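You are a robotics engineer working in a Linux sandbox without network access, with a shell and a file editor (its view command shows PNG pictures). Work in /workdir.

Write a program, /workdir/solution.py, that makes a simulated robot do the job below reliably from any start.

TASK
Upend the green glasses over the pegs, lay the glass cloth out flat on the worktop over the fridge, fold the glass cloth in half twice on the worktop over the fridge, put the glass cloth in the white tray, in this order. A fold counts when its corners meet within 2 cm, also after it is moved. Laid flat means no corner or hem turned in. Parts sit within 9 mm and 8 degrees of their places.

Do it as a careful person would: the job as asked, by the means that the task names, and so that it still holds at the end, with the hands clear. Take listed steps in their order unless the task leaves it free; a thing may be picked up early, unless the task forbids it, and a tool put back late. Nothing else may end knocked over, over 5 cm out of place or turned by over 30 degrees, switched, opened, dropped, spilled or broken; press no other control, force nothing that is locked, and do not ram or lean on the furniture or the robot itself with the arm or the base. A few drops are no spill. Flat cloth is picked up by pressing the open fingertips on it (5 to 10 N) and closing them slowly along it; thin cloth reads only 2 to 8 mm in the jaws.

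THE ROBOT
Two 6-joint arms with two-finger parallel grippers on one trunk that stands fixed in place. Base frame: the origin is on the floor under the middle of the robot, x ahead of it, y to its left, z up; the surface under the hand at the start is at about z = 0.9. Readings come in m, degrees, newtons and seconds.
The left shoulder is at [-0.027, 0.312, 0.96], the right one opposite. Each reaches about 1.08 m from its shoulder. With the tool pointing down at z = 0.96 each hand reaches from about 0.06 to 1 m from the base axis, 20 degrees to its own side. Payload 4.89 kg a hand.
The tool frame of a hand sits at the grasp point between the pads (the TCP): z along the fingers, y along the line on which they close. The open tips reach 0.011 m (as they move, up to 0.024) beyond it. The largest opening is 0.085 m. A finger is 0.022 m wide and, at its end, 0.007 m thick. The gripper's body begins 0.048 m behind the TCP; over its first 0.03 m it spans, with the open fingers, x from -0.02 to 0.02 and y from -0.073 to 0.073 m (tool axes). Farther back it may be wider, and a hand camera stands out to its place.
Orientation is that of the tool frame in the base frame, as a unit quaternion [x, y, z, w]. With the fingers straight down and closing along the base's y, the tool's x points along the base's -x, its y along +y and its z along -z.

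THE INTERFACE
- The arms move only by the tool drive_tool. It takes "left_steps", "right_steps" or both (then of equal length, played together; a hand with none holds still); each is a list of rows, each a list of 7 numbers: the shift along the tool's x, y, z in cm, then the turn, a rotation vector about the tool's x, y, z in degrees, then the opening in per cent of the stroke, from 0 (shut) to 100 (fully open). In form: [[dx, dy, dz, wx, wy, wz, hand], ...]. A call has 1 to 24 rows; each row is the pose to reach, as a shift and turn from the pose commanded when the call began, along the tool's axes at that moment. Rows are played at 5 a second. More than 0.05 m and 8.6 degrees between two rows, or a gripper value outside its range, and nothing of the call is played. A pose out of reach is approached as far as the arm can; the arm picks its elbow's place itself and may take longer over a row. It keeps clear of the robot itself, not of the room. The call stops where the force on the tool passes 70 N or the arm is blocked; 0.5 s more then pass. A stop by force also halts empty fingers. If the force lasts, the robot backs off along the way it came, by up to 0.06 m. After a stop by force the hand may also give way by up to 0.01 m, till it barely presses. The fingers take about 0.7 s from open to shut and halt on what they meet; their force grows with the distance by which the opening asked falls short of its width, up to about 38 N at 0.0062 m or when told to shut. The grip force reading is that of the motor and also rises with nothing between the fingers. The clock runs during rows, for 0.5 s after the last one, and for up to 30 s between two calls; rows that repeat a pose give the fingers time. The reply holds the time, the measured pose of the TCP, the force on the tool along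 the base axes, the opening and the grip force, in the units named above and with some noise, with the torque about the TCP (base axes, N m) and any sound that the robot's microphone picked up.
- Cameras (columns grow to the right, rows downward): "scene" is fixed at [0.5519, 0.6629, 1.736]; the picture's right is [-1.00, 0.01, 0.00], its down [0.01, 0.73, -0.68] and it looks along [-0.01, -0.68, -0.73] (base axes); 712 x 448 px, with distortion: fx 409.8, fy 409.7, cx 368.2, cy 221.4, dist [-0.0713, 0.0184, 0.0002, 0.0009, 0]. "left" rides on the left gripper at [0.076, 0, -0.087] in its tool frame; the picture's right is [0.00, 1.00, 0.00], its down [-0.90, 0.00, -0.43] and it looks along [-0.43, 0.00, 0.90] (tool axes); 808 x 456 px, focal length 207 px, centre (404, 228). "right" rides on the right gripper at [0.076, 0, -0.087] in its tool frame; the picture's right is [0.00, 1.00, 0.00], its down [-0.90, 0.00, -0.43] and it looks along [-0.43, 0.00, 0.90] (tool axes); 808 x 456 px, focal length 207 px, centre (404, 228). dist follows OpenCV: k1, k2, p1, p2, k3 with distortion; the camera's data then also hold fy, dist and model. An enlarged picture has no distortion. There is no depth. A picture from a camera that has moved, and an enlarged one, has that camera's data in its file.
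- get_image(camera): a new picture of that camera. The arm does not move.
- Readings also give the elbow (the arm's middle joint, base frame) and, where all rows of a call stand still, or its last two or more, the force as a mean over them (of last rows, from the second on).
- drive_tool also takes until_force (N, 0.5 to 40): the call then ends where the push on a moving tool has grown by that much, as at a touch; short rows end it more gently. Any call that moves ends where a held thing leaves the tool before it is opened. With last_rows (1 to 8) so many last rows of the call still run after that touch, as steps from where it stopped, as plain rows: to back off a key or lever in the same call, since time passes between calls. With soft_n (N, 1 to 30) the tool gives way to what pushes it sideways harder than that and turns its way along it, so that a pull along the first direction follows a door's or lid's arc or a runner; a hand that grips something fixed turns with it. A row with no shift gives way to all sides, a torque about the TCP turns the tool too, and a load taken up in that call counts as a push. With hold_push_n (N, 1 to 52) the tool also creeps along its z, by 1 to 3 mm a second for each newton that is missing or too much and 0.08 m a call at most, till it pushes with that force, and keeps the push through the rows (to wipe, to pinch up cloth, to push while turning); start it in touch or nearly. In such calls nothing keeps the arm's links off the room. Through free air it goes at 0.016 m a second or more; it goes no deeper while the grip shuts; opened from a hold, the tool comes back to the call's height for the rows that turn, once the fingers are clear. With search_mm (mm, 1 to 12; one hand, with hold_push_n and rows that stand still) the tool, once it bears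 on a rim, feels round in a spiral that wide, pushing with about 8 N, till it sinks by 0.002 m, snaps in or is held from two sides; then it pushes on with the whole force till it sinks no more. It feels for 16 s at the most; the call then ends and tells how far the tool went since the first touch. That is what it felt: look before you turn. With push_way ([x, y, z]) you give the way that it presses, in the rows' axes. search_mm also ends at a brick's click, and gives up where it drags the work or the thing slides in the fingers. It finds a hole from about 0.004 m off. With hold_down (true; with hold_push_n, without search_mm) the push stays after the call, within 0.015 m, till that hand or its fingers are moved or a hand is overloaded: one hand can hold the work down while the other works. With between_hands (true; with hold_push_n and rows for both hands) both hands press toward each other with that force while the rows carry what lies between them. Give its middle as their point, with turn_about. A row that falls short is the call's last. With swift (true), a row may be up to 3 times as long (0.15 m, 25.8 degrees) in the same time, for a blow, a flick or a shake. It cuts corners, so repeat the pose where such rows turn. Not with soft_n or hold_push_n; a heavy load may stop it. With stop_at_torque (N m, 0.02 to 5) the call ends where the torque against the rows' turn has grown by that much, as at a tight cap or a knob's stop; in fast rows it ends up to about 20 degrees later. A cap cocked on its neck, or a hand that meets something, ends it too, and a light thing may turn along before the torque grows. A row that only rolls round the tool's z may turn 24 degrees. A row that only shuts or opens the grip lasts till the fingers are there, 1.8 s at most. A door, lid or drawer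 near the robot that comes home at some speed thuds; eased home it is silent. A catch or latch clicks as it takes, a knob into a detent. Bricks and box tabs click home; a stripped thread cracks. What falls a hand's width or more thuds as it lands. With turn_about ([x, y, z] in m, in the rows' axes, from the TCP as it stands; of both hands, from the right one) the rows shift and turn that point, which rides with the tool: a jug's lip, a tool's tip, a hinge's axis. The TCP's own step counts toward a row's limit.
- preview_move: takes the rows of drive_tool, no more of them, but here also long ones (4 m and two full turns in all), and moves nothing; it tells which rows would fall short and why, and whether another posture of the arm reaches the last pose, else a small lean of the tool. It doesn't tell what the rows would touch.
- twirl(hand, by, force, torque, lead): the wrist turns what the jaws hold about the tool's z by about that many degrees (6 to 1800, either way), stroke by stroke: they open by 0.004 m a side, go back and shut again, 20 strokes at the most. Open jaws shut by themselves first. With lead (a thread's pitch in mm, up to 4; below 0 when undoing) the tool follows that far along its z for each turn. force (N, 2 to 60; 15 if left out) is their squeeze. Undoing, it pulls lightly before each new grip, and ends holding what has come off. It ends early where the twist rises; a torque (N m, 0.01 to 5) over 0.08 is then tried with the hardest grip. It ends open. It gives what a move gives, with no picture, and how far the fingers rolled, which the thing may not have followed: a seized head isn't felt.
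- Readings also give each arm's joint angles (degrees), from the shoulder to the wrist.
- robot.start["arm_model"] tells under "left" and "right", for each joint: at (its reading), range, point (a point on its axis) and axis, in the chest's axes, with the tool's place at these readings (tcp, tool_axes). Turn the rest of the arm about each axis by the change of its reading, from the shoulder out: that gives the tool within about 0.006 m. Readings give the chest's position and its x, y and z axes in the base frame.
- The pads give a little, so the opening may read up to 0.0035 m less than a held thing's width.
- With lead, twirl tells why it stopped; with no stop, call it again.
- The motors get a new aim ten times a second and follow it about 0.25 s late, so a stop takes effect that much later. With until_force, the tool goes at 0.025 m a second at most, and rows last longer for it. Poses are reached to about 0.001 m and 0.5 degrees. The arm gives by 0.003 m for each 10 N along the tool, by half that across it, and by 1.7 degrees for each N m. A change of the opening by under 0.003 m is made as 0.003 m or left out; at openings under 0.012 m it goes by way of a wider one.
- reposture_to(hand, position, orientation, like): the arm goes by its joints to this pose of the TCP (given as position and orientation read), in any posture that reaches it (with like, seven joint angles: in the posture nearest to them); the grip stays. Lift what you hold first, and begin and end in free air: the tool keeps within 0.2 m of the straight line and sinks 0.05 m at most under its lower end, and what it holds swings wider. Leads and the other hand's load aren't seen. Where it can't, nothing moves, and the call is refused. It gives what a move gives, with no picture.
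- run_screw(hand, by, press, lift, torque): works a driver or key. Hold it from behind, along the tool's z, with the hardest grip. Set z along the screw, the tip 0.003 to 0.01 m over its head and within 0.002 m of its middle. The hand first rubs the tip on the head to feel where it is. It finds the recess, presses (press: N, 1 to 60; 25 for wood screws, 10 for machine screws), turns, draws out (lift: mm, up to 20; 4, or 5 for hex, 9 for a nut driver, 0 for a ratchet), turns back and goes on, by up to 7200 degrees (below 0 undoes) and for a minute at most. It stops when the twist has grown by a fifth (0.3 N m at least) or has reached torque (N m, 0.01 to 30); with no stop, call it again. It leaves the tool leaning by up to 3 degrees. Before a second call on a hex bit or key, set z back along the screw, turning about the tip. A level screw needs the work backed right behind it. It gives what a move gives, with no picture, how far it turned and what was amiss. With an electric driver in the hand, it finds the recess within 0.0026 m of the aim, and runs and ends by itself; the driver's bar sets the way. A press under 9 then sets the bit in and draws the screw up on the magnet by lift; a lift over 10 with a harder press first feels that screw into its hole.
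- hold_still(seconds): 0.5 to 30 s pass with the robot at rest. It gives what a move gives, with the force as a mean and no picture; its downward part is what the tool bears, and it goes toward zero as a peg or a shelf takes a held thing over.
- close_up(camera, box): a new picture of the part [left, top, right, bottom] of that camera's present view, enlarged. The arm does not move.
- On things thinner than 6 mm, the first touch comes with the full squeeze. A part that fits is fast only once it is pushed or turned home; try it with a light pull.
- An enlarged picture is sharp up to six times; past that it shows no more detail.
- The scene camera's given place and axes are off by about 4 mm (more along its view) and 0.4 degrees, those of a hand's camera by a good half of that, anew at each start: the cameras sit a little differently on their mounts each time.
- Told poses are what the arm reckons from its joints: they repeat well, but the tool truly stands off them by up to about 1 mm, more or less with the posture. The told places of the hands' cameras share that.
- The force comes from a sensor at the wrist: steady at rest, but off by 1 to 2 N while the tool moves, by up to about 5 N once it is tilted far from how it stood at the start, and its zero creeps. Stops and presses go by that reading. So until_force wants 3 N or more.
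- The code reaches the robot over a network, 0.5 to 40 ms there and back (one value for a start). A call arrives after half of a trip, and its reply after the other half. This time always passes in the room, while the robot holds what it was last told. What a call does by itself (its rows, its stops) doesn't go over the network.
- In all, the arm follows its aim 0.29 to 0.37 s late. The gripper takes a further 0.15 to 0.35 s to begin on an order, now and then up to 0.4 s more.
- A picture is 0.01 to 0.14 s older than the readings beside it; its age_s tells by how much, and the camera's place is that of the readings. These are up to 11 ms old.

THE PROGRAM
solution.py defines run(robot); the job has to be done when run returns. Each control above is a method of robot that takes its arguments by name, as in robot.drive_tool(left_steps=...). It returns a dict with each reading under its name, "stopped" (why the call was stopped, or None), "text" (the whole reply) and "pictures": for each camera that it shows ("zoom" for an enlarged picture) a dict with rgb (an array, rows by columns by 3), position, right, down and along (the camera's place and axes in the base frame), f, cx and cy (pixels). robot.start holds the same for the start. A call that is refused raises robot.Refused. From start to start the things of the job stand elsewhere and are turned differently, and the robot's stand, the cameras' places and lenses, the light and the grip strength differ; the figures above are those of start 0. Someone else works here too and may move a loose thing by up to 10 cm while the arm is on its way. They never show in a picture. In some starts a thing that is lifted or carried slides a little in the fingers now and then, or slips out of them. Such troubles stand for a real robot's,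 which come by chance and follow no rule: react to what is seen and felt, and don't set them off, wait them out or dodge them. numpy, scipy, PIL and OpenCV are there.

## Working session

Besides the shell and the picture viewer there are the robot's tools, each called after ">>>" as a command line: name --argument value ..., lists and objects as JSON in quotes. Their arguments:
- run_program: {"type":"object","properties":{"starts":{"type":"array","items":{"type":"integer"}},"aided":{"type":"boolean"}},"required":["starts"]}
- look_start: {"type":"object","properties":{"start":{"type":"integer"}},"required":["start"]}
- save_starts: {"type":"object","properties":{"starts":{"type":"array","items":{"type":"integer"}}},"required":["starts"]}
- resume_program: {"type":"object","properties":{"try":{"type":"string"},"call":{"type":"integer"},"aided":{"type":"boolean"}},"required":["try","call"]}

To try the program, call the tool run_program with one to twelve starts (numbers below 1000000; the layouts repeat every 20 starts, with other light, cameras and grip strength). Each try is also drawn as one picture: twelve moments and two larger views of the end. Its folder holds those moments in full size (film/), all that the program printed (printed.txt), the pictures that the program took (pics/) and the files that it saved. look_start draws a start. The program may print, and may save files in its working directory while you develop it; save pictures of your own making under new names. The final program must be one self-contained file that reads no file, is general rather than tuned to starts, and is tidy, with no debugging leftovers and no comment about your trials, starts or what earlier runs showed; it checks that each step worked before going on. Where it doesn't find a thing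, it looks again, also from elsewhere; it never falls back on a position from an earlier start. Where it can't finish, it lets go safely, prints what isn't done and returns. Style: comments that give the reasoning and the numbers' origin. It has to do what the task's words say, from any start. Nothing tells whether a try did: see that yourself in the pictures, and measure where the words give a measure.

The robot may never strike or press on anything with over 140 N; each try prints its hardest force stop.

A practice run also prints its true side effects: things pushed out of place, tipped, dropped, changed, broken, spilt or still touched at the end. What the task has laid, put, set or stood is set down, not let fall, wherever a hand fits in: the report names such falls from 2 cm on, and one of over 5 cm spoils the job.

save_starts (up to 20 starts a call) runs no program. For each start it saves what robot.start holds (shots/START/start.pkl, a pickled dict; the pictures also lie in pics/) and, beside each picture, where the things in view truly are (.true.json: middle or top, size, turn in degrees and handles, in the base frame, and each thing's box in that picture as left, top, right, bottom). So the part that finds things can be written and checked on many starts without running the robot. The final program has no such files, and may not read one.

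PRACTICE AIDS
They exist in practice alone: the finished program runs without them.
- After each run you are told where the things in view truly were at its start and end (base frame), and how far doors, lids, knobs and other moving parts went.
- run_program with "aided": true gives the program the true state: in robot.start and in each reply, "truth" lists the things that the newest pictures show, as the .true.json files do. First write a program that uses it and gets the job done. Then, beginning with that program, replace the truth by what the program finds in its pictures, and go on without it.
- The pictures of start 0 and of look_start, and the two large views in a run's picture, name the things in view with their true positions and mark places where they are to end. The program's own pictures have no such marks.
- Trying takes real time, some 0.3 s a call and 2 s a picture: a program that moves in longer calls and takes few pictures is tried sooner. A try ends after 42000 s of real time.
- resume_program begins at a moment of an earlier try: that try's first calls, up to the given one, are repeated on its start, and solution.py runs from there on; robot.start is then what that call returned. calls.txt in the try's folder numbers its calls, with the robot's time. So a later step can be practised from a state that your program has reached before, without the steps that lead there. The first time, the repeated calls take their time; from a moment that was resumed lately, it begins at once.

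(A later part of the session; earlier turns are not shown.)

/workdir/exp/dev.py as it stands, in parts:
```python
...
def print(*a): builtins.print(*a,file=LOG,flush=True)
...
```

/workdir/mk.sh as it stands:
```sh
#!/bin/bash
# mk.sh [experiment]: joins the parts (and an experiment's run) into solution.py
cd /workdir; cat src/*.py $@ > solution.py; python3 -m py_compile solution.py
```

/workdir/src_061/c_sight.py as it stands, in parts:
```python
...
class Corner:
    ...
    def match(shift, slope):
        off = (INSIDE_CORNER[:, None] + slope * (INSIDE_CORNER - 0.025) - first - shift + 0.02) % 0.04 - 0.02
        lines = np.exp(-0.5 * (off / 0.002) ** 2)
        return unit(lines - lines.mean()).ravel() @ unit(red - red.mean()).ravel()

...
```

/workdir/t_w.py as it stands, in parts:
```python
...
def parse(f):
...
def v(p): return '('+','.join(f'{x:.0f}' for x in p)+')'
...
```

>>> run_program --starts '[124,125,126,127,128,129,130,131,132,133,134,135]' --aided true

```text
start 124: the program ran to its end; ended at 1382 s after 789 calls; force stops 0; side effects: none; picture: runs/061_start124/film.png
truly, at the start (base frame, m): peg board middle [0.8, -0.303, 0.947], turned -80.0 degrees; green juice glass middle [0.633, -0.139, 0.97], turned -89.0 degrees; green juice glass middle [0.636, -0.252, 0.97], turned -70.0 degrees; green juice glass middle [0.644, -0.331, 0.97], turned -106.0 degrees; green juice glass middle [0.671, -0.432, 0.97], turned -98.0 degrees; green juice glass middle [0.706, -0.538, 0.97], turned -93.0 degrees; glass cloth middle [0.473, -0.271, 0.916], its own corners [[0.364, -0.347, 0.901], [0.594, -0.36, 0.903], [0.588, -0.198, 0.901], [0.357, -0.215, 0.901]], 28% lying open; worktop over the fridge top [0.57, 0.06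, 0.9], turned -90.0 degrees; cloth tray top [0.488, -0.484, 0.904], turned 3.0 degrees; white tray middle [0.488, -0.484, 0.915], turned 3.0 degrees
truly, at the end (base frame, m): peg board middle [0.8, -0.303, 0.947], turned -80.0 degrees; green juice glass middle [0.801, -0.303, 0.986], turned -91.0 degrees; green juice glass middle [0.823, -0.438, 0.986], turned 152.0 degrees; green juice glass middle [0.788, -0.234, 0.986], turned -153.0 degrees; green juice glass middle [0.811, -0.371, 0.986], turned 168.0 degrees; green juice glass middle [0.773, -0.162, 0.986], turned -165.0 degrees; glass cloth middle [0.439, 0.197, 0.915], its own corners [[0.491, 0.365, 0.902], [0.466, 0.05, 0.901], [0.405, 0.077, 0.906], [0.527, 0.274, 0.924]], 27% lying open; worktop over the fridge top [0.57, 0.06, 0.9], turned -90.0 degrees; cloth tray top [0.488, -0.484, 0.904], turned 3.0 degrees; small wine glass middle [0.62, 0.495, 0.976], turned -90.0 degrees; teaspoon middle [0.65, 0.415, 0.907], turned -4.0 degrees; white tray middle [0.488, -0.484, 0.915], turned 3.0 degrees; kitchen scale tare button middle [0.864, 0.205, 0.919], slid to -0.0 (shut 0.0, open 0.002)
truly, parts that move: kitchen scale tare button slides from 0 (shut) to 2 (open) mm: -0 at the start, -0 to -0 on the way, -0 at the end; fridge wall switch turns from 0 (shut) to 14 (open) degrees: -0 at the start, -0 to -0 on the way, -0 at the end; kettle switch turns from 0 (shut) to 14 (open) degrees: 0 at the start, 0 to 0 on the way, 0 at the end; kettle lid turns from 0 (shut) to 82 (open) degrees: -0 at the start, -0 to -0 on the way, -0 at the end; top right counter drawer slides from 0 (shut) to 655 (open) mm: 0 at the start, 0 to 0 on the way, 0 at the end
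DROP hanging 1 ['left'] 828
   mishap the cloth is not in the fingers 834
fold spoilt 4 (215,102,150,169) 0.196
   mishap a corner of the cloth is not where it was 920
   mishap a corner of the cloth is not where it was 935
   mishap the cloth has caught on a finger 1063
   mishap a corner of the cloth is not where it was 1094
   mishap a corner of the cloth is not where it was 1105
   mishap the cloth has caught on a finger 1233
   mishap the cloth has caught on a finger 1258
TROUBLE Trouble('the cloth does not come right') 1375

start 125: the program ran to its end; ended at 1569 s after 848 calls; force stops 0; side effects: none; picture: runs/061_start125/film.png
truly, at the start (base frame, m): peg board middle [0.778, -0.285, 0.947], turned -85.0 degrees; green juice glass middle [0.666, -0.118, 0.97], turned -74.0 degrees; green juice glass middle [0.677, -0.292, 0.97], turned -89.0 degrees; green juice glass middle [0.66, -0.364, 0.97], turned -89.0 degrees; green juice glass middle [0.667, -0.443, 0.97], turned -97.0 degrees; green juice glass middle [0.699, -0.557, 0.97], turned -88.0 degrees; glass cloth middle [0.473, -0.271, 0.916], its own corners [[0.364, -0.347, 0.901], [0.594, -0.36, 0.903], [0.588, -0.198, 0.901], [0.357, -0.215, 0.901]], 28% lying open; worktop over the fridge top [0.57, 0.06, 0.9], turned -90.0 degrees; cloth tray top [0.481, -0.485, 0.904], turned 0.0 degrees; white tray middle [0.481, -0.485, 0.915], turned 0.0 degrees
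truly, at the end (base frame, m): peg board middle [0.778, -0.285, 0.947], turned -85.0 degrees; green juice glass middle [0.772, -0.22, 0.986], turned 175.0 degrees; green juice glass middle [0.783, -0.359, 0.986], turned -171.0 degrees; green juice glass middle [0.777, -0.291, 0.986], turned -19.0 degrees; green juice glass middle [0.767, -0.15, 0.986], turned -123.0 degrees; green juice glass middle [0.787, -0.429, 0.986], turned 146.0 degrees; glass cloth middle [0.513, 0.211, 0.914], its own corners [[0.382, 0.112, 0.907], [0.498, 0.296, 0.907], [0.483, 0.149, 0.915], [0.516, 0.032, 0.917]], 37% lying open; worktop over the fridge top [0.57, 0.06, 0.9], turned -90.0 degrees; cloth tray top [0.481, -0.485, 0.904], turned 0.0 degrees; small wine glass middle [0.62, 0.495, 0.976], turned -90.0 degrees; teaspoon middle [0.65, 0.415, 0.907], turned -4.0 degrees; white tray middle [0.481, -0.485, 0.915], turned 0.0 degrees; kitchen scale tare button middle [0.864, 0.205, 0.919], slid to -0.0 (shut 0.0, open 0.002)
truly, parts that move: kitchen scale tare button slides from 0 (shut) to 2 (open) mm: -0 at the start, -0 to -0 on the way, -0 at the end; fridge wall switch turns from 0 (shut) to 14 (open) degrees: -0 at the start, -0 to -0 on the way, -0 at the end; top right counter drawer slides from 0 (shut) to 655 (open) mm: 0 at the start, 0 to 0 on the way, 0 at the end; kettle switch turns from 0 (shut) to 14 (open) degrees: 0 at the start, 0 to 0 on the way, 0 at the end
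DROP hang 1 ['left'] 363
   mishap the cloth is not in the fingers 374
   mishap stopped in row 8 (left hand): the held thing left  741
   mishap stopped in row 8 (left hand): the held thing left  760
   mishap the cloth is not in the fingers 1494
   mishap a corner of the cloth is not where it was 1561
TROUBLE Trouble('the cloth does not come right') 1563

start 126: the program ran to its end; ended at 1363 s after 804 calls; force stops 0; side effects: none; picture: runs/061_start126/film.png
truly, at the start (base frame, m): peg board middle [0.842, -0.25, 0.947], turned -95.0 degrees; green juice glass middle [0.573, -0.119, 0.97], turned -103.0 degrees; green juice glass middle [0.634, -0.285, 0.97], turned -99.0 degrees; green juice glass middle [0.738, -0.34, 0.97], turned -130.0 degrees; green juice glass middle [0.707, -0.425, 0.97], turned -96.0 degrees; green juice glass middle [0.741, -0.53, 0.97], turned -116.0 degrees; glass cloth middle [0.473, -0.271, 0.916], its own corners [[0.364, -0.347, 0.901], [0.594, -0.361, 0.903], [0.588, -0.199, 0.901], [0.357, -0.215, 0.901]], 28% lying open; worktop over the fridge top [0.57, 0.06, 0.9], turned -90.0 degrees; cloth tray top [0.48, -0.478, 0.904], turned 2.0 degrees; white tray middle [0.48, -0.478, 0.915], turned 2.0 degrees
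truly, at the end (base frame, m): peg board middle [0.842, -0.25, 0.947], turned -95.0 degrees; green juice glass middle [0.853, -0.116, 0.986], turned -77.0 degrees; green juice glass middle [0.845, -0.186, 0.986], turned 0.0 degrees; green juice glass middle [0.826, -0.394, 0.986], turned -10.0 degrees; green juice glass middle [0.84, -0.255, 0.986], turned -34.0 degrees; green juice glass middle [0.834, -0.325, 0.986], turned -55.0 degrees; glass cloth middle [0.497, -0.007, 0.903], its own corners [[0.706, -0.19, 0.907], [0.593, 0.229, 0.901], [0.293, 0.163, 0.909], [0.408, -0.235, 0.901]], 95% lying open; worktop over the fridge top [0.57, 0.06, 0.9], turned -90.0 degrees; cloth tray top [0.48, -0.478, 0.904], turned 2.0 degrees; small wine glass middle [0.62, 0.495, 0.976], turned -90.0 degrees; teaspoon middle [0.65, 0.415, 0.907], turned -4.0 degrees; white tray middle [0.48, -0.478, 0.915], turned 2.0 degrees; kitchen scale tare button middle [0.864, 0.205, 0.919], slid to -0.0 (shut 0.0, open 0.002)
truly, parts that move: kitchen scale tare button slides from 0 (shut) to 2 (open) mm: -0 at the start, -0 to -0 on the way, -0 at the end; fridge wall switch turns from 0 (shut) to 14 (open) degrees: -0 at the start, -0 to -0 on the way, -0 at the end; kettle switch turns from 0 (shut) to 14 (open) degrees: 0 at the start, 0 to 0 on the way, 0 at the end
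DROP hang 1 ['right'] 364
   mishap the cloth is not in the fingers 375
   mishap a corner of the cloth is not where it was 457
   mishap a corner of the cloth is not where it was 470
   mishap a corner of the cloth is not where it was 481
   mishap a corner of the cloth is not where it was 491
   mishap a corner of the cloth is not where it was 502
   mishap a corner of the cloth is not where it was 708
   mishap a corner of the cloth is not where it was 718
   mishap a corner is doubled over in the jaws 1191
   reversed
   mishap a corner is doubled over in the jaws 1325
TROUBLE Trouble('the cloth does not come right') 1356

start 127: the program ran to its end; ended at 773 s after 451 calls; force stops 0; side effects: none; picture: runs/061_start127/film.png
truly, at the start (base frame, m): peg board middle [0.789, -0.341, 0.947], turned -89.0 degrees; green juice glass middle [0.657, -0.084, 0.97], turned -127.0 degrees; green juice glass middle [0.692, -0.269, 0.97], turned -107.0 degrees; green juice glass middle [0.696, -0.351, 0.97], turned -88.0 degrees; green juice glass middle [0.704, -0.443, 0.97], turned -85.0 degrees; green juice glass middle [0.676, -0.528, 0.97], turned -77.0 degrees; glass cloth middle [0.473, -0.271, 0.916], its own corners [[0.364, -0.347, 0.901], [0.594, -0.36, 0.903], [0.588, -0.198, 0.901], [0.357, -0.215, 0.901]], 28% lying open; worktop over the fridge top [0.57, 0.06, 0.9], turned -90.0 degrees; cloth tray top [0.496, -0.486, 0.904], turned 0.0 degrees; white tray middle [0.496, -0.486, 0.915], turned 0.0 degrees
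truly, at the end (base frame, m): peg board middle [0.789, -0.341, 0.947], turned -89.0 degrees; green juice glass middle [0.79, -0.343, 0.986], turned -46.0 degrees; green juice glass middle [0.784, -0.203, 0.986], turned -72.0 degrees; green juice glass middle [0.792, -0.482, 0.986], turned 157.0 degrees; green juice glass middle [0.791, -0.412, 0.986], turned 105.0 degrees; green juice glass middle [0.789, -0.272, 0.986], turned 97.0 degrees; glass cloth middle [0.499, -0.489, 0.909], its own corners [[0.384, -0.545, 0.907], [0.385, -0.541, 0.908], [0.382, -0.545, 0.909], [0.394, -0.547, 0.905]], 26% lying open; worktop over the fridge top [0.57, 0.06, 0.9], turned -90.0 degrees; cloth tray top [0.496, -0.486, 0.904], turned 0.0 degrees; white tray middle [0.496, -0.486, 0.915], turned 0.0 degrees
truly, parts that move: kitchen scale tare button slides from 0 (shut) to 2 (open) mm: -0 at the start, -0 to -0 on the way, -0 at the end; fridge wall switch turns from 0 (shut) to 14 (open) degrees: -0 at the start, -0 to -0 on the way, -0 at the end; kettle switch turns from 0 (shut) to 14 (open) degrees: 0 at the start, 0 to 0 on the way, 0 at the end
DROP hang 1 ['left', 'right'] 376
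   mishap the cloth is not in the fingers 387

start 128: the program ran to its end; ended at 1371 s after 811 calls; force stops 0; side effects: none; picture: runs/061_start128/film.png
truly, at the start (base frame, m): peg board middle [0.878, -0.253, 0.947], turned -71.0 degrees; green juice glass middle [0.691, -0.169, 0.97], turned -112.0 degrees; green juice glass middle [0.734, -0.26, 0.97], turned -104.0 degrees; green juice glass middle [0.724, -0.355, 0.97], turned -76.0 degrees; green juice glass middle [0.701, -0.437, 0.97], turned -95.0 degrees; green juice glass middle [0.667, -0.529, 0.97], turned -84.0 degrees; glass cloth middle [0.473, -0.271, 0.916], its own corners [[0.364, -0.347, 0.901], [0.594, -0.361, 0.903], [0.588, -0.199, 0.901], [0.357, -0.215, 0.901]], 28% lying open; worktop over the fridge top [0.57, 0.06, 0.9], turned -90.0 degrees; cloth tray top [0.484, -0.485, 0.904], turned 3.0 degrees; white tray middle [0.484, -0.485, 0.915], turned 3.0 degrees
truly, at the end (base frame, m): peg board middle [0.878, -0.253, 0.947], turned -71.0 degrees; green juice glass middle [0.924, -0.389, 0.986], turned -75.0 degrees; green juice glass middle [0.881, -0.257, 0.986], turned -135.0 degrees; green juice glass middle [0.904, -0.324, 0.986], turned -105.0 degrees; green juice glass middle [0.856, -0.19, 0.986], turned 158.0 degrees; green juice glass middle [0.837, -0.125, 0.986], turned 135.0 degrees; glass cloth middle [0.475, -0.491, 0.909], its own corners [[0.375, -0.403, 0.915], [0.376, -0.416, 0.916], [0.379, -0.41, 0.919], [0.377, -0.43, 0.905]], 26% lying open; worktop over the fridge top [0.57, 0.06, 0.9], turned -90.0 degrees; cloth tray top [0.484, -0.485, 0.904], turned 3.0 degrees; white tray middle [0.484, -0.485, 0.915], turned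 3.0 degrees; small wine glass middle [0.62, 0.495, 0.976], turned -90.0 degrees
truly, parts that move: fridge wall switch turns from 0 (shut) to 14 (open) degrees: -0 at the start, -0 to -0 on the way, -0 at the end; kitchen scale tare button slides from 0 (shut) to 2 (open) mm: -0 at the start, -0 to -0 on the way, -0 at the end; kettle switch turns from 0 (shut) to 14 (open) degrees: 0 at the start, 0 to 0 on the way, 0 at the end; kettle lid turns from 0 (shut) to 82 (open) degrees: -0 at the start, -0 to -0 on the way, -0 at the end
glass: the right hand holds no glass
glass: the right hand holds no glass
DROP apex 1 ['left'] 536
   mishap the cloth is not in the fingers 543
   mishap the cloth is not in the fingers 594
   mishap a corner of the cloth is not where it was 627
   mishap a corner of the cloth is not where it was 641
   mishap a corner of the cloth is not where it was 654
   mishap a corner of the cloth is not where it was 706

start 129: the program ran to its end; ended at 1332 s after 766 calls; force stops 0; side effects: none; picture: runs/061_start129/film.png
truly, at the start (base frame, m): peg board middle [0.872, -0.307, 0.947], turned -106.0 degrees; green juice glass middle [0.566, -0.104, 0.97], turned -55.0 degrees; green juice glass middle [0.739, -0.254, 0.97], turned -87.0 degrees; green juice glass middle [0.713, -0.361, 0.97], turned -125.0 degrees; green juice glass middle [0.716, -0.438, 0.97], turned -89.0 degrees; green juice glass middle [0.696, -0.531, 0.97], turned -107.0 degrees; glass cloth middle [0.473, -0.271, 0.916], its own corners [[0.364, -0.347, 0.901], [0.594, -0.361, 0.903], [0.588, -0.199, 0.901], [0.357, -0.215, 0.901]], 28% lying open; worktop over the fridge top [0.57, 0.06, 0.9], turned -90.0 degrees; cloth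 tray top [0.48, -0.494, 0.904], turned 0.0 degrees; white tray middle [0.48, -0.494, 0.915], turned 0.0 degrees
truly, at the end (base frame, m): peg board middle [0.872, -0.307, 0.947], turned -106.0 degrees; green juice glass middle [0.908, -0.175, 0.986], turned -125.0 degrees; green juice glass middle [0.83, -0.445, 0.986], turned 166.0 degrees; green juice glass middle [0.871, -0.309, 0.986], turned 36.0 degrees; green juice glass middle [0.89, -0.241, 0.986], turned -110.0 degrees; green juice glass middle [0.851, -0.376, 0.986], turned -137.0 degrees; glass cloth middle [0.519, 0.186, 0.909], its own corners [[0.469, 0.256, 0.91], [0.563, 0.043, 0.901], [0.417, 0.043, 0.901], [0.508, 0.293, 0.903]], 39% lying open; worktop over the fridge top [0.57, 0.06, 0.9], turned -90.0 degrees; cloth tray top [0.48, -0.494, 0.904], turned 0.0 degrees; small wine glass middle [0.62, 0.495, 0.976], turned -90.0 degrees; teaspoon middle [0.65, 0.415, 0.907], turned -4.0 degrees; white tray middle [0.48, -0.494, 0.915], turned 0.0 degrees; kitchen scale tare button middle [0.864, 0.205, 0.919], slid to -0.0 (shut 0.0, open 0.002)
truly, parts that move: kitchen scale tare button slides from 0 (shut) to 2 (open) mm: -0 at the start, -0 to -0 on the way, -0 at the end; fridge wall switch turns from 0 (shut) to 14 (open) degrees: -0 at the start, -0 to -0 on the way, -0 at the end; kettle switch turns from 0 (shut) to 14 (open) degrees: 0 at the start, 0 to 0 on the way, 0 at the end; top right counter drawer slides from 0 (shut) to 655 (open) mm: 0 at the start, 0 to 0 on the way, 0 at the end
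glass: the right hand holds no glass
   mishap the cloth is not in the fingers 402
   reversed
   reversed
DROP apex 2 ['right'] 997
   mishap the cloth is not in the fingers 1005
fold spoilt 2 (429,70,462,51) 0.281
   mishap the left hand fell short 1101
   mishap a corner of the cloth is not where it was 1309
   mishap a corner of the cloth is not where it was 1323
TROUBLE Trouble('the cloth does not come right') 1325

start 130: the program ran to its end; ended at 1441 s after 839 calls; force stops 0; side effects: none; picture: runs/061_start130/film.png
truly, at the start (base frame, m): peg board middle [0.865, -0.294, 0.947], turned -70.0 degrees; green juice glass middle [0.641, -0.114, 0.97], turned -64.0 degrees; green juice glass middle [0.642, -0.263, 0.97], turned -109.0 degrees; green juice glass middle [0.711, -0.337, 0.97], turned -89.0 degrees; green juice glass middle [0.715, -0.406, 0.97], turned -101.0 degrees; green juice glass middle [0.67, -0.507, 0.97], turned -129.0 degrees; glass cloth middle [0.473, -0.271, 0.916], its own corners [[0.364, -0.347, 0.901], [0.594, -0.36, 0.903], [0.588, -0.198, 0.901], [0.357, -0.215, 0.901]], 28% lying open; worktop over the fridge top [0.57, 0.06, 0.9], turned -90.0 degrees; cloth tray top [0.471, -0.481, 0.904], turned 0.0 degrees; white tray middle [0.471, -0.481, 0.915], turned 0.0 degrees
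truly, at the end (base frame, m): peg board middle [0.865, -0.294, 0.947], turned -70.0 degrees; green juice glass middle [0.889, -0.362, 0.986], turned -176.0 degrees; green juice glass middle [0.82, -0.166, 0.986], turned -131.0 degrees; green juice glass middle [0.844, -0.231, 0.986], turned -151.0 degrees; green juice glass middle [0.913, -0.429, 0.986], turned -18.0 degrees; green juice glass middle [0.864, -0.298, 0.986], turned -162.0 degrees; glass cloth middle [0.544, 0.096, 0.903], its own corners [[0.686, 0.325, 0.901], [0.696, -0.096, 0.901], [0.459, -0.098, 0.901], [0.465, 0.226, 0.902]], 90% lying open; worktop over the fridge top [0.57, 0.06, 0.9], turned -90.0 degrees; cloth tray top [0.471, -0.481, 0.904], turned 0.0 degrees; small wine glass middle [0.62, 0.495, 0.976], turned -90.0 degrees; teaspoon middle [0.65, 0.415, 0.907], turned -4.0 degrees; white tray middle [0.471, -0.481, 0.915], turned 0.0 degrees
truly, parts that move: kitchen scale tare button slides from 0 (shut) to 2 (open) mm: -0 at the start, -0 to -0 on the way, -0 at the end; fridge wall switch turns from 0 (shut) to 14 (open) degrees: -0 at the start, -0 to -0 on the way, -0 at the end; kettle switch turns from 0 (shut) to 14 (open) degrees: 0 at the start, 0 to 0 on the way, 0 at the end; kettle lid turns from 0 (shut) to 82 (open) degrees: -0 at the start, -0 to -0 on the way, -0 at the end; second right counter drawer slides from 0 (shut) to 655 (open) mm: 0 at the start, 0 to 0 on the way, 0 at the end
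DROP hanging 1 ['left'] 581
   mishap the cloth is not in the fingers 588
fold spoilt 4 (176,148,195,87) 0.178
   mishap a corner of the cloth is not where it was 675
   mishap a corner of the cloth is not where it was 686
   mishap a corner of the cloth is not where it was 697
   mishap a corner of the cloth is not where it was 708
   mishap a corner of the cloth is not where it was 753
   mishap stopped in row 8 (left hand): the held thing left  840
TROUBLE Trouble('the cloth does not come right') 1435

start 131: the program ran to its end; ended at 1396 s after 816 calls; force stops 0; side effects: none; picture: runs/061_start131/film.png
truly, at the start (base frame, m): peg board middle [0.834, -0.344, 0.947], turned -92.0 degrees; green juice glass middle [0.662, -0.16, 0.97], turned -101.0 degrees; green juice glass middle [0.689, -0.271, 0.97], turned -104.0 degrees; green juice glass middle [0.657, -0.339, 0.97], turned -89.0 degrees; green juice glass middle [0.727, -0.347, 0.97], turned -86.0 degrees; green juice glass middle [0.73, -0.499, 0.97], turned -121.0 degrees; glass cloth middle [0.473, -0.271, 0.916], its own corners [[0.364, -0.347, 0.901], [0.594, -0.36, 0.903], [0.588, -0.198, 0.901], [0.357, -0.215, 0.901]], 28% lying open; worktop over the fridge top [0.57, 0.06, 0.9], turned -90.0 degrees; cloth tray top [0.491, -0.493, 0.904], turned -2.0 degrees; white tray middle [0.491, -0.493, 0.915], turned -2.0 degrees
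truly, at the end (base frame, m): peg board middle [0.834, -0.344, 0.947], turned -92.0 degrees; green juice glass middle [0.838, -0.342, 0.986], turned 0.0 degrees; green juice glass middle [0.844, -0.203, 0.986], turned 4.0 degrees; green juice glass middle [0.841, -0.272, 0.986], turned -22.0 degrees; green juice glass middle [0.836, -0.41, 0.986], turned -174.0 degrees; green juice glass middle [0.831, -0.481, 0.986], turned -168.0 degrees; glass cloth middle [0.457, 0.023, 0.903], its own corners [[0.53, 0.244, 0.901], [0.534, -0.186, 0.901], [0.53, -0.195, 0.908], [0.523, 0.236, 0.908]], 50% lying open; worktop over the fridge top [0.57, 0.06, 0.9], turned -90.0 degrees; cloth tray top [0.491, -0.493, 0.904], turned -2.0 degrees; small wine glass middle [0.62, 0.495, 0.976], turned -90.0 degrees; teaspoon middle [0.65, 0.415, 0.907], turned -4.0 degrees; white tray middle [0.491, -0.493, 0.915], turned -2.0 degrees
truly, parts that move: kitchen scale tare button slides from 0 (shut) to 2 (open) mm: -0 at the start, -0 to -0 on the way, -0 at the end; fridge wall switch turns from 0 (shut) to 14 (open) degrees: -0 at the start, -0 to -0 on the way, -0 at the end; kettle lid turns from 0 (shut) to 82 (open) degrees: -0 at the start, -0 to -0 on the way, -0 at the end; kettle switch turns from 0 (shut) to 14 (open) degrees: 0 at the start, 0 to 0 on the way, 0 at the end
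   mishap the cloth is not in the fingers 355
   mishap a corner of the cloth is not where it was 384
   mishap a corner of the cloth is not where it was 396
   mishap a corner of the cloth is not where it was 444
   mishap a corner of the cloth is not where it was 456
   mishap a corner of the cloth is not where it was 467
DROP hang 1 ['left'] 566
   mishap the cloth is not in the fingers 578
   mishap stopped in row 8 (left hand): the held thing left  693
   reversed
   mishap a corner is doubled over in the jaws 982
   reversed
TROUBLE Trouble('the cloth does not come right') 1390

start 132: the program ran to its end; ended at 867 s after 510 calls; force stops 0; side effects: none; picture: runs/061_start132/film.png
truly, at the start (base frame, m): peg board middle [0.829, -0.344, 0.947], turned -73.0 degrees; green juice glass middle [0.687, -0.064, 0.97], turned -99.0 degrees; green juice glass middle [0.682, -0.258, 0.97], turned -96.0 degrees; green juice glass middle [0.675, -0.36, 0.97], turned -98.0 degrees; green juice glass middle [0.681, -0.441, 0.97], turned -104.0 degrees; green juice glass middle [0.697, -0.538, 0.97], turned -88.0 degrees; glass cloth middle [0.473, -0.271, 0.916], its own corners [[0.364, -0.347, 0.901], [0.594, -0.361, 0.903], [0.588, -0.199, 0.901], [0.357, -0.215, 0.901]], 28% lying open; worktop over the fridge top [0.57, 0.06, 0.9], turned -90.0 degrees; cloth tray top [0.49, -0.482, 0.904], turned -2.0 degrees; white tray middle [0.49, -0.482, 0.915], turned -2.0 degrees
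truly, at the end (base frame, m): peg board middle [0.829, -0.344, 0.947], turned -73.0 degrees; green juice glass middle [0.809, -0.282, 0.986], turned -150.0 degrees; green juice glass middle [0.79, -0.215, 0.986], turned -84.0 degrees; green juice glass middle [0.831, -0.349, 0.986], turned -152.0 degrees; green juice glass middle [0.87, -0.481, 0.986], turned -155.0 degrees; green juice glass middle [0.85, -0.413, 0.986], turned 120.0 degrees; glass cloth middle [0.491, -0.471, 0.909], its own corners [[0.385, -0.397, 0.908], [0.387, -0.397, 0.911], [0.387, -0.394, 0.914], [0.39, -0.398, 0.905]], 26% lying open; worktop over the fridge top [0.57, 0.06, 0.9], turned -90.0 degrees; cloth tray top [0.49, -0.482, 0.904], turned -2.0 degrees; white tray middle [0.49, -0.482, 0.915], turned -2.0 degrees
truly, parts that move: kitchen scale tare button slides from 0 (shut) to 2 (open) mm: -0 at the start, -0 to -0 on the way, -0 at the end; fridge wall switch turns from 0 (shut) to 14 (open) degrees: -0 at the start, -0 to -0 on the way, -0 at the end; kettle switch turns from 0 (shut) to 14 (open) degrees: 0 at the start, 0 to 0 on the way, 0 at the end
DROP hang 1 ['right'] 378
   mishap the cloth is not in the fingers 390
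   mishap a corner of the cloth is not where it was 474
   mishap a corner of the cloth is not where it was 487

start 133: the program ran to its end; ended at 1667 s after 898 calls; force stops 0; side effects: none; picture: runs/061_start133/film.png
truly, at the start (base frame, m): peg board middle [0.845, -0.29, 0.947], turned -100.0 degrees; green juice glass middle [0.584, -0.115, 0.97], turned -110.0 degrees; green juice glass middle [0.643, -0.275, 0.97], turned -62.0 degrees; green juice glass middle [0.675, -0.364, 0.97], turned -103.0 degrees; green juice glass middle [0.708, -0.436, 0.97], turned -80.0 degrees; green juice glass middle [0.69, -0.532, 0.97], turned -65.0 degrees; glass cloth middle [0.473, -0.271, 0.916], its own corners [[0.364, -0.347, 0.901], [0.594, -0.361, 0.903], [0.588, -0.199, 0.901], [0.357, -0.215, 0.901]], 28% lying open; worktop over the fridge top [0.57, 0.06, 0.9], turned -90.0 degrees; cloth tray top [0.484, -0.489, 0.904], turned 4.0 degrees; white tray middle [0.484, -0.489, 0.915], turned 4.0 degrees
truly, at the end (base frame, m): peg board middle [0.845, -0.29, 0.947], turned -100.0 degrees; green juice glass middle [0.831, -0.364, 0.986], turned -155.0 degrees; green juice glass middle [0.818, -0.433, 0.986], turned -177.0 degrees; green juice glass middle [0.855, -0.227, 0.986], turned -15.0 degrees; green juice glass middle [0.867, -0.157, 0.986], turned -163.0 degrees; green juice glass middle [0.843, -0.296, 0.986], turned -122.0 degrees; glass cloth middle [0.484, 0.08, 0.911], its own corners [[0.475, 0.333, 0.908], [0.483, -0.046, 0.905], [0.518, -0.076, 0.92], [0.482, 0.124, 0.904]], 34% lying open; worktop over the fridge top [0.57, 0.06, 0.9], turned -90.0 degrees; cloth tray top [0.484, -0.489, 0.904],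 turned 4.0 degrees; small wine glass middle [0.62, 0.495, 0.976], turned -90.0 degrees; teaspoon middle [0.65, 0.415, 0.907], turned -4.0 degrees; white tray middle [0.484, -0.489, 0.915], turned 4.0 degrees; kitchen scale tare button middle [0.864, 0.205, 0.919], slid to -0.0 (shut 0.0, open 0.002)
truly, parts that move: kitchen scale tare button slides from 0 (shut) to 2 (open) mm: -0 at the start, -0 to -0 on the way, -0 at the end; fridge wall switch turns from 0 (shut) to 14 (open) degrees: -0 at the start, -0 to -0 on the way, -0 at the end; kettle switch turns from 0 (shut) to 14 (open) degrees: 0 at the start, 0 to 0 on the way, 0 at the end; kettle lid turns from 0 (shut) to 82 (open) degrees: -0 at the start, -0 to -0 on the way, -0 at the end; top right counter drawer slides from 0 (shut) to 655 (open) mm: 0 at the start, 0 to 0 on the way, 0 at the end; second right counter drawer slides from 0 (shut) to 655 (open) mm: 0 at the start, 0 to 0 on the way, 0 at the end
glass: the right hand holds no glass
DROP hang 1 ['left', 'right'] 396
   mishap the cloth is not in the fingers 407
   mishap a corner of the cloth is not where it was 490
   mishap a corner of the cloth is not where it was 500
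   mishap a corner of the cloth is not where it was 512
   mishap a corner of the cloth is not where it was 529
   mishap a corner of the cloth is not where it was 544
   mishap a corner of the cloth is not where it was 559
   mishap a corner of the cloth is not where it was 1021
   mishap the cloth has caught on a finger 1149
   mishap the cloth is not in the fingers 1328
TROUBLE Trouble('the cloth does not come right') 1660

start 134: the program ran to its end; ended at 1216 s after 692 calls; force stops 0; side effects: none; picture: runs/061_start134/film.png
truly, at the start (base frame, m): peg board middle [0.769, -0.394, 0.947], turned -92.0 degrees; green juice glass middle [0.618, -0.175, 0.97], turned -90.0 degrees; green juice glass middle [0.683, -0.269, 0.97], turned -84.0 degrees; green juice glass middle [0.673, -0.343, 0.97], turned -80.0 degrees; green juice glass middle [0.681, -0.437, 0.97], turned -91.0 degrees; green juice glass middle [0.675, -0.551, 0.97], turned -102.0 degrees; glass cloth middle [0.473, -0.271, 0.916], its own corners [[0.364, -0.347, 0.901], [0.594, -0.36, 0.903], [0.588, -0.198, 0.901], [0.357, -0.215, 0.901]], 28% lying open; worktop over the fridge top [0.57, 0.06, 0.9], turned -90.0 degrees; cloth tray top [0.491, -0.488, 0.904], turned 3.0 degrees; white tray middle [0.491, -0.488, 0.915], turned 3.0 degrees
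truly, at the end (base frame, m): peg board middle [0.769, -0.394, 0.947], turned -92.0 degrees; green juice glass middle [0.765, -0.467, 0.986], turned 178.0 degrees; green juice glass middle [0.768, -0.326, 0.986], turned 166.0 degrees; green juice glass middle [0.768, -0.395, 0.986], turned -36.0 degrees; green juice glass middle [0.772, -0.256, 0.986], turned -142.0 degrees; green juice glass middle [0.762, -0.536, 0.986], turned 115.0 degrees; glass cloth middle [0.492, -0.483, 0.909], its own corners [[0.384, -0.409, 0.914], [0.397, -0.411, 0.905], [0.39, -0.406, 0.91], [0.388, -0.412, 0.912]], 26% lying open; worktop over the fridge top [0.57, 0.06, 0.9], turned -90.0 degrees; cloth tray top [0.491, -0.488, 0.904], turned 3.0 degrees; white tray middle [0.491, -0.488, 0.915], turned 3.0 degrees; small wine glass middle [0.62, 0.495, 0.976], turned -90.0 degrees
truly, parts that move: kitchen scale tare button slides from 0 (shut) to 2 (open) mm: -0 at the start, -0 to -0 on the way, -0 at the end; fridge wall switch turns from 0 (shut) to 14 (open) degrees: -0 at the start, -0 to -0 on the way, -0 at the end; kettle switch turns from 0 (shut) to 14 (open) degrees: 0 at the start, 0 to 0 on the way, 0 at the end
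glass: the right hand holds no glass
glass: the right hand holds no glass
DROP apex 1 ['left'] 644
   mishap the cloth is not in the fingers 652

start 135: the program ran to its end; ended at 1502 s after 828 calls; force stops 0; side effects: none; picture: runs/061_start135/film.png
truly, at the start (base frame, m): peg board middle [0.806, -0.375, 0.947], turned -89.0 degrees; green juice glass middle [0.624, -0.168, 0.97], turned -69.0 degrees; green juice glass middle [0.69, -0.277, 0.97], turned -84.0 degrees; green juice glass middle [0.68, -0.365, 0.97], turned -95.0 degrees; green juice glass middle [0.674, -0.445, 0.97], turned -90.0 degrees; green juice glass middle [0.71, -0.516, 0.97], turned -118.0 degrees; glass cloth middle [0.473, -0.271, 0.916], its own corners [[0.364, -0.347, 0.901], [0.594, -0.36, 0.903], [0.588, -0.198, 0.901], [0.357, -0.215, 0.901]], 28% lying open; worktop over the fridge top [0.57, 0.06, 0.9], turned -90.0 degrees; cloth tray top [0.464, -0.485, 0.904], turned 5.0 degrees; white tray middle [0.464, -0.485, 0.915], turned 5.0 degrees
truly, at the end (base frame, m): peg board middle [0.806, -0.375, 0.947], turned -89.0 degrees; green juice glass middle [0.802, -0.376, 0.986], turned -105.0 degrees; green juice glass middle [0.803, -0.448, 0.986], turned 174.0 degrees; green juice glass middle [0.803, -0.236, 0.986], turned -25.0 degrees; green juice glass middle [0.801, -0.307, 0.986], turned 138.0 degrees; green juice glass middle [0.803, -0.518, 0.986], turned 177.0 degrees; glass cloth middle [0.512, 0.05, 0.902], its own corners [[0.669, 0.269, 0.901], [0.663, -0.15, 0.901], [0.359, -0.166, 0.907], [0.369, 0.255, 0.915]], 97% lying open; worktop over the fridge top [0.57, 0.06, 0.9], turned -90.0 degrees; cloth tray top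 [0.464, -0.485, 0.904], turned 5.0 degrees; small wine glass middle [0.62, 0.495, 0.976], turned -90.0 degrees; teaspoon middle [0.65, 0.415, 0.907], turned -4.0 degrees; white tray middle [0.464, -0.485, 0.915], turned 5.0 degrees
truly, parts that move: kitchen scale tare button slides from 0 (shut) to 2 (open) mm: -0 at the start, -0 to -0 on the way, -0 at the end; fridge wall switch turns from 0 (shut) to 14 (open) degrees: -0 at the start, -0 to -0 on the way, -0 at the end; kettle switch turns from 0 (shut) to 14 (open) degrees: 0 at the start, 0 to 0 on the way, 0 at the end; top right counter drawer slides from 0 (shut) to 655 (open) mm: 0 at the start, 0 to 0 on the way, 0 at the end
DROP apex 2 ['right'] 534
   mishap the cloth is not in the fingers 543
fold spoilt 2 (440,88,472,22) 0.311
   mishap stopped in row 10 (left hand): the held thing left 905
   mishap a corner of the cloth is not where it was 964
   mishap a corner of the cloth is not where it was 979
TROUBLE Trouble('the cloth does not come right') 1495
```

```bash
cd /workdir; cat > t_cj.py <<'E'
from t_w import *
for d in sorted(glob.glob(f'runs/{sys.argv[1]}_*')):
    P=[e for e in parse(d+'/log.txt') if e['sec']=='flat']; print('==',d[5:]); n=0
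    for e in P:
        if e['n']=='#':
            if re.match('span|mishap',e['text']): print('     ',e['text'][:80])
            continue
        if e['n']=='survey':
            n+=1
            if n>int(sys.argv[2]): break
        if e['n'] in('pinched','hang') or (e['n']=='survey' and n>2): print(' ',e['t'],e['n'],v(e['L']),e['wl'],v(e['R']),e['wr'],'|',e['open'],*(map(v,e['C'][:2]) if e['C'] is not None else []))
        if e['n']=='dropped': break
E
python t_cj.py 061 3
```

```text
== 061_start124
  345 pinched (603,-124,6) 51.9 (431,-265,1) 0.0 | 0.48 (430,-277,1) (641,-135,3)
  359 pinched (604,-124,6) 51.9 (428,-260,1) 2.0 | 0.49 (427,-278,1) (643,-134,3)
  369 pinched (605,-125,1) 2.7 (428,-260,1) 2.0 | 0.49 (428,-278,1) (620,-128,1)
      span 0.354 [-0.2 -2.7  0.1] [-0.1  2.1 -0.6]
  382 hang (500,240,359) 2.3 (500,-120,360) 2.0 | 0.17 (519,-128,358) (508,245,346)
  395 survey (570,211,336) 0.0 (560,-231,325) 0.0 | 0.78 (379,-147,1) (363,245,3)
== 061_start125
  346 pinched (589,-121,5) 52.0 (442,-261,2) 2.1 | 0.43 (444,-268,0) (629,-146,3)
  350 pinched (589,-121,1) 2.3 (442,-261,2) 2.1 | 0.43 (444,-268,0) (607,-133,2)
      span 0.341 [ 0.1 -2.2  0. ] [-0.5  2.4 -0.4]
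  363 hang (500,234,360) 2.3 (500,-113,359) 2.1 | 0.17 (514,-116,357) (508,241,341)
== 061_start126
  347 pinched (595,-121,4) 52.0 (433,-263,1) 2.0 | 0.48 (436,-274,0) (642,-134,3)
  352 pinched (596,-122,1) 2.4 (433,-263,1) 2.0 | 0.48 (436,-274,0) (619,-128,3)
      span 0.334 [ 0.  -2.4  0.1] [-0.6  3.2 -0.1]
  364 hang (499,230,361) 2.4 (501,-110,360) 2.0 | 0.18 (506,-105,347) (510,242,337)
== 061_start127
  347 pinched (598,-123,6) 52.3 (429,-266,0) 1.2 | 0.48 (429,-278,1) (642,-137,3)
  360 pinched (599,-122,6) 52.3 (427,-259,0) 7.7 | 0.48 (427,-282,1) (644,-136,3)
  364 pinched (600,-123,1) 2.9 (427,-259,0) 7.7 | 0.48 (427,-282,1) (622,-130,2)
      span 0.33 [ 0.6 -2.4 -0.6] [ 0.   3.  -0.3]
  376 hang (500,228,359) 2.9 (500,-107,360) 7.2 | 0.19 (511,-109,342) (508,236,341)
== 061_start128
  415 pinched (592,-127,6) 52.0 (453,-261,1) 0.0 | 0.43 (453,-272,1) (628,-150,3)
  427 pinched (593,-127,7) 52.0 (457,-258,1) 6.8 | 0.44 (457,-280,1) (632,-152,3)
  432 pinched (595,-128,2) 2.3 (457,-258,1) 6.8 | 0.44 (457,-280,1) (609,-140,1)
      span 0.331 [-0.2 -2.4 -0.4] [0.2 2.6 0.2]
  445 hang (500,229,359) 2.3 (500,-108,360) 2.3 | 0.2 (514,-120,347) (517,238,354)
  458 survey (571,211,336) 0.0 (560,-231,326) 0.0 | 0.71 (377,-142,3) (370,243,2)
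== 061_start129
  375 pinched (595,-132,7) 51.9 (457,-254,2) 1.5 | 0.44 (456,-267,1) (634,-146,3)
  380 pinched (596,-133,1) 2.4 (457,-254,2) 1.5 | 0.43 (456,-267,1) (612,-137,1)
      span 0.37 [ 0.1 -2.2 -0.1] [-0.2  3.  -0.6]
  395 hang (500,248,360) 2.4 (500,-128,360) 1.3 | 0.15 (497,-134,334) (506,259,345)
      mishap the cloth is not in the fingers 402
  408 survey (571,210,335) 0.0 (560,-230,326) 0.0 | 0.74 (539,-97,3) (361,265,2)
  423 pinched (543,309,6) 52.4 (609,-65,2) 2.4 | 0.72 (556,-111,4) (373,250,2)
  428 pinched (543,308,1) 2.0 (609,-63,2) 2.4 | 0.69 (559,-102,4) (387,264,2)
      span 0.369 [ 0.1 -3.3  0.7] [-0.4  2.4 -0.5]
  432 hang (501,247,356) 2.0 (502,-128,357) 2.4 | 0.19 (464,-180,111) (472,241,117)
== 061_start130
  345 pinched (598,-128,5) 52.0 (425,-259,1) 2.0 | 0.47 (430,-276,1) (636,-147,3)
  350 pinched (598,-128,2) 2.3 (425,-259,1) 2.0 | 0.47 (430,-276,1) (612,-138,2)
      span 0.352 [ 0.2 -2.1 -0.9] [ 0.   3.  -0.3]
  362 hang (501,239,360) 2.3 (501,-119,360) 2.0 | 0.17 (520,-118,342) (512,245,343)
  376 survey (570,210,336) 0.0 (559,-231,325) 0.0 | 0.83 (377,-129,5) (351,236,2)
== 061_start131
  346 pinched (571,-174,6) 52.5 (409,-255,1) 1.7 | 0.44 (405,-267,1) (604,-202,3)
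  350 pinched (572,-174,0) 2.6 (409,-255,1) 1.7 | 0.44 (405,-267,1) (588,-184,1)
      mishap the cloth is not in the fingers 355
  378 survey (569,208,333) 0.0 (558,-230,324) 0.0 | 0.46 (568,-17,1) (523,301,3)
      mishap a corner of the cloth is not where it was 384
== 061_start132
  348 pinched (596,-128,6) 52.8 (428,-257,1) 0.4 | 0.47 (426,-268,1) (637,-145,3)
  362 pinched (596,-129,7) 52.8 (429,-253,1) 2.4 | 0.48 (429,-273,1) (638,-145,3)
  367 pinched (597,-129,1) 2.4 (429,-253,1) 2.4 | 0.48 (429,-273,1) (614,-137,1)
      span 0.32 [ 0.1 -2.4 -0.2] [ 0.   2.9 -0.1]
  378 hang (499,223,359) 2.4 (500,-103,360) 2.4 | 0.2 (513,-112,341) (513,234,358)
== 061_start133
  378 pinched (594,-129,6) 52.4 (432,-263,1) 2.0 | 0.45 (437,-276,0) (634,-145,3)
  383 pinched (595,-130,1) 2.9 (432,-263,1) 2.0 | 0.45 (437,-276,0) (611,-137,2)
      span 0.344 [-0.1 -2.5  0. ] [0.2 2.8 0. ]
  396 hang (500,235,359) 2.4 (500,-115,360) 2.0 | 0.17 (509,-112,348) (507,241,341)
== 061_start134
  419 pinched (595,-130,6) 52.0 (435,-271,1) 2.0 | 0.46 (440,-283,0) (633,-152,3)
  423 pinched (596,-131,2) 2.4 (435,-271,1) 2.0 | 0.45 (440,-283,0) (611,-142,1)
      span 0.337 [-0.2 -3.5  0.9] [0.  2.3 0. ]
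  436 hang (500,232,360) 2.4 (499,-111,360) 2.0 | 0.17 (506,-105,347) (518,238,350)
  450 survey (571,211,335) 0.0 (561,-231,327) 0.0 | 0.76 (382,-130,3) (379,254,14)
== 061_start135
  357 pinched (600,-123,6) 52.7 (432,-268,1) 1.9 | 0.47 (435,-280,0) (643,-137,3)
  362 pinched (601,-123,1) 1.9 (432,-268,1) 1.9 | 0.47 (435,-280,0) (619,-130,3)
      span 0.335 [-0.1 -2.3 -0.8] [0.6 2.4 0.1]
  374 hang (500,231,360) 1.9 (500,-111,359) 1.9 | 0.17 (507,-106,346) (513,239,337)
  388 survey (571,210,336) 0.0 (561,-230,327) 0.0 | 0.82 (386,-130,3) (374,249,4)
```

```bash
cd /workdir && for s in 128 129 133 134; do echo == $s; grep -B5 -A4 "glass: " runs/061_start$s/log.txt | cut -c1-150 | head -24; done
```

```text
== 128
69 survey w 74 0
   seen (881,-258) -71.8 (736,-263) (669,-531) (703,-439) (726,-357) [4]
glass (726,-357) 0.035 50.0 0.0 peg 3 [  0.03 -60.    35.  ]
72 hover w 74 74 (-1,3,229) tilt 0
73 hover w 74 74 (-0,2,120) tilt 0
glass: the right hand holds no glass
99 survey w 74 0
102 survey w 74 0
   seen (881,-258) -71.8 (736,-263) (669,-531) (729,-359) (703,-439) [4]
glass (729,-359) 0.035 50.0 0.0 peg 3 [  0.03 -60.    35.  ]
--
225 survey w 75 0
   seen (881,-258) -71.8 (703,-439) (670,-531) [4, 3, 2]
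glass (703,-439) 0.033 -60.0 15.0 peg 1 [  0.026 -60.     43.   ]
228 hover w 75 74 (62,1,221) tilt 0
230 hover w 75 74 (35,2,115) tilt 0
glass: the right hand holds no glass
256 survey w 75 0
258 survey w 75 0
   seen (881,-258) -71.8 (704,-440) (669,-531) [4, 3, 2]
glass (704,-440) 0.033 -60.0 15.0 peg 1 [  0.026 -60.     43.   ]
== 129
128 survey w 74 0
   seen (870,-308) -106.0 (695,-529) (739,-256) (713,-362) [0, 1]
glass (695,-529) 0.034 -70.0 35.0 peg 3 [ 0.05  0.   15.  ]
132 hover w 74 74 (130,1,188) tilt 0
134 hover w 74 74 (71,0,97) tilt 0
glass: the right hand holds no glass
160 survey w 74 0
163 survey w 74 0
   seen (870,-308) -106.0 (696,-531) (739,-256) (713,-362) [0, 1]
glass (696,-531) 0.032 -70.0 35.0 peg 3 [ 0.05  0.   15.  ]
== 133
189 survey w 74 0
   seen (843,-295) -100.1 (688,-534) (673,-367) [0, 4, 3]
glass (673,-367) 0.06 0.0 0.0 peg 1 [ 0.03 60.   15.  ]
192 hover w 74 74 (-3,4,229) tilt 0
194 hover w 74 74 (-4,5,121) tilt 0
glass: the right hand holds no glass
220 survey w 74 0
223 survey w 74 0
   seen (843,-295) -100.1 (688,-535) (674,-372) [0, 4, 3]
glass (674,-372) 0.056 0.0 0.0 peg 1 [ 0.03 60.   15.  ]
== 134
9 survey w 74 0
   seen (767,-396) -92.0 (673,-552) (680,-271) (616,-177) (679,-439) (671,-344) []
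glass (679,-439) 0.03 -50.0 15.0 peg 0 [0.055 0.    0.   ]
13 hover w 74 74 (59,2,221) tilt 0
14 hover w 74 74 (31,3,116) tilt 0
glass: the right hand holds no glass
42 survey w 74 0
44 survey w 74 0
   seen (767,-396) -92.0 (673,-552) (680,-271) (616,-177) (677,-441) (671,-344) []
glass (677,-441) 0.035 -60.0 15.0 peg 0 [0.055 0.    0.   ]
--
169 survey w 75 0
   seen (767,-396) -92.0 (616,-177) (681,-271) (672,-345) [0, 4]
glass (672,-345) 0.033 70.0 0.0 peg 2 [0.034 0.    0.   ]
173 hover w 75 74 (-2,-0,230) tilt 0
174 hover w 75 74 (-1,0,121) tilt 0
glass: the right hand holds no glass
202 survey w 75 0
204 survey w 75 0
   seen (767,-396) -92.0 (680,-271) (616,-177) (672,-345) [0, 4]
glass (672,-345) 0.033 70.0 0.0 peg 2 [0.034 0.    0.   ]
```

```bash
cd /workdir; cat final.sh; cat m.sh; wc -l src/*.py exp/dev.py exp/e41.py; cat exp/e41.py
```

```text
#!/bin/bash
cd /workdir; cat src/*.py | grep -v '# dev$' | sed 's/except Trouble as trouble:  # quiet/except Trouble:/' > solution.py; python -m pyflakes solution.py 2>/dev/null; grep -n 'VARIANT\|dev(' solution.py; wc -l solution.py
#!/bin/bash
cd /workdir; ./mk.sh exp/dev.py "$@"
   374 src/a_core.py
    79 src/b_room.py
   438 src/c_sight.py
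   280 src/d_glass.py
   691 src/e_cloth.py
    18 src/f_run.py
    48 exp/dev.py
    11 exp/e41.py
  1939 total
whole=run
def run(robot):
    n=start_number(robot); VARIANT.update(turns=30)
    old=ClothWork.finish
    def finish(self):
        print('== flat')
        try: old(self)
        except Exception as e:
            say('TROUBLE',repr(e)[:100],round(self.body.last['time'])); print(traceback.format_exc()[-900:]); print(self.body.last['text'][:300]); dev(self.body,'trouble'); raise
    ClothWork.finish=finish
    whole(robot)
```

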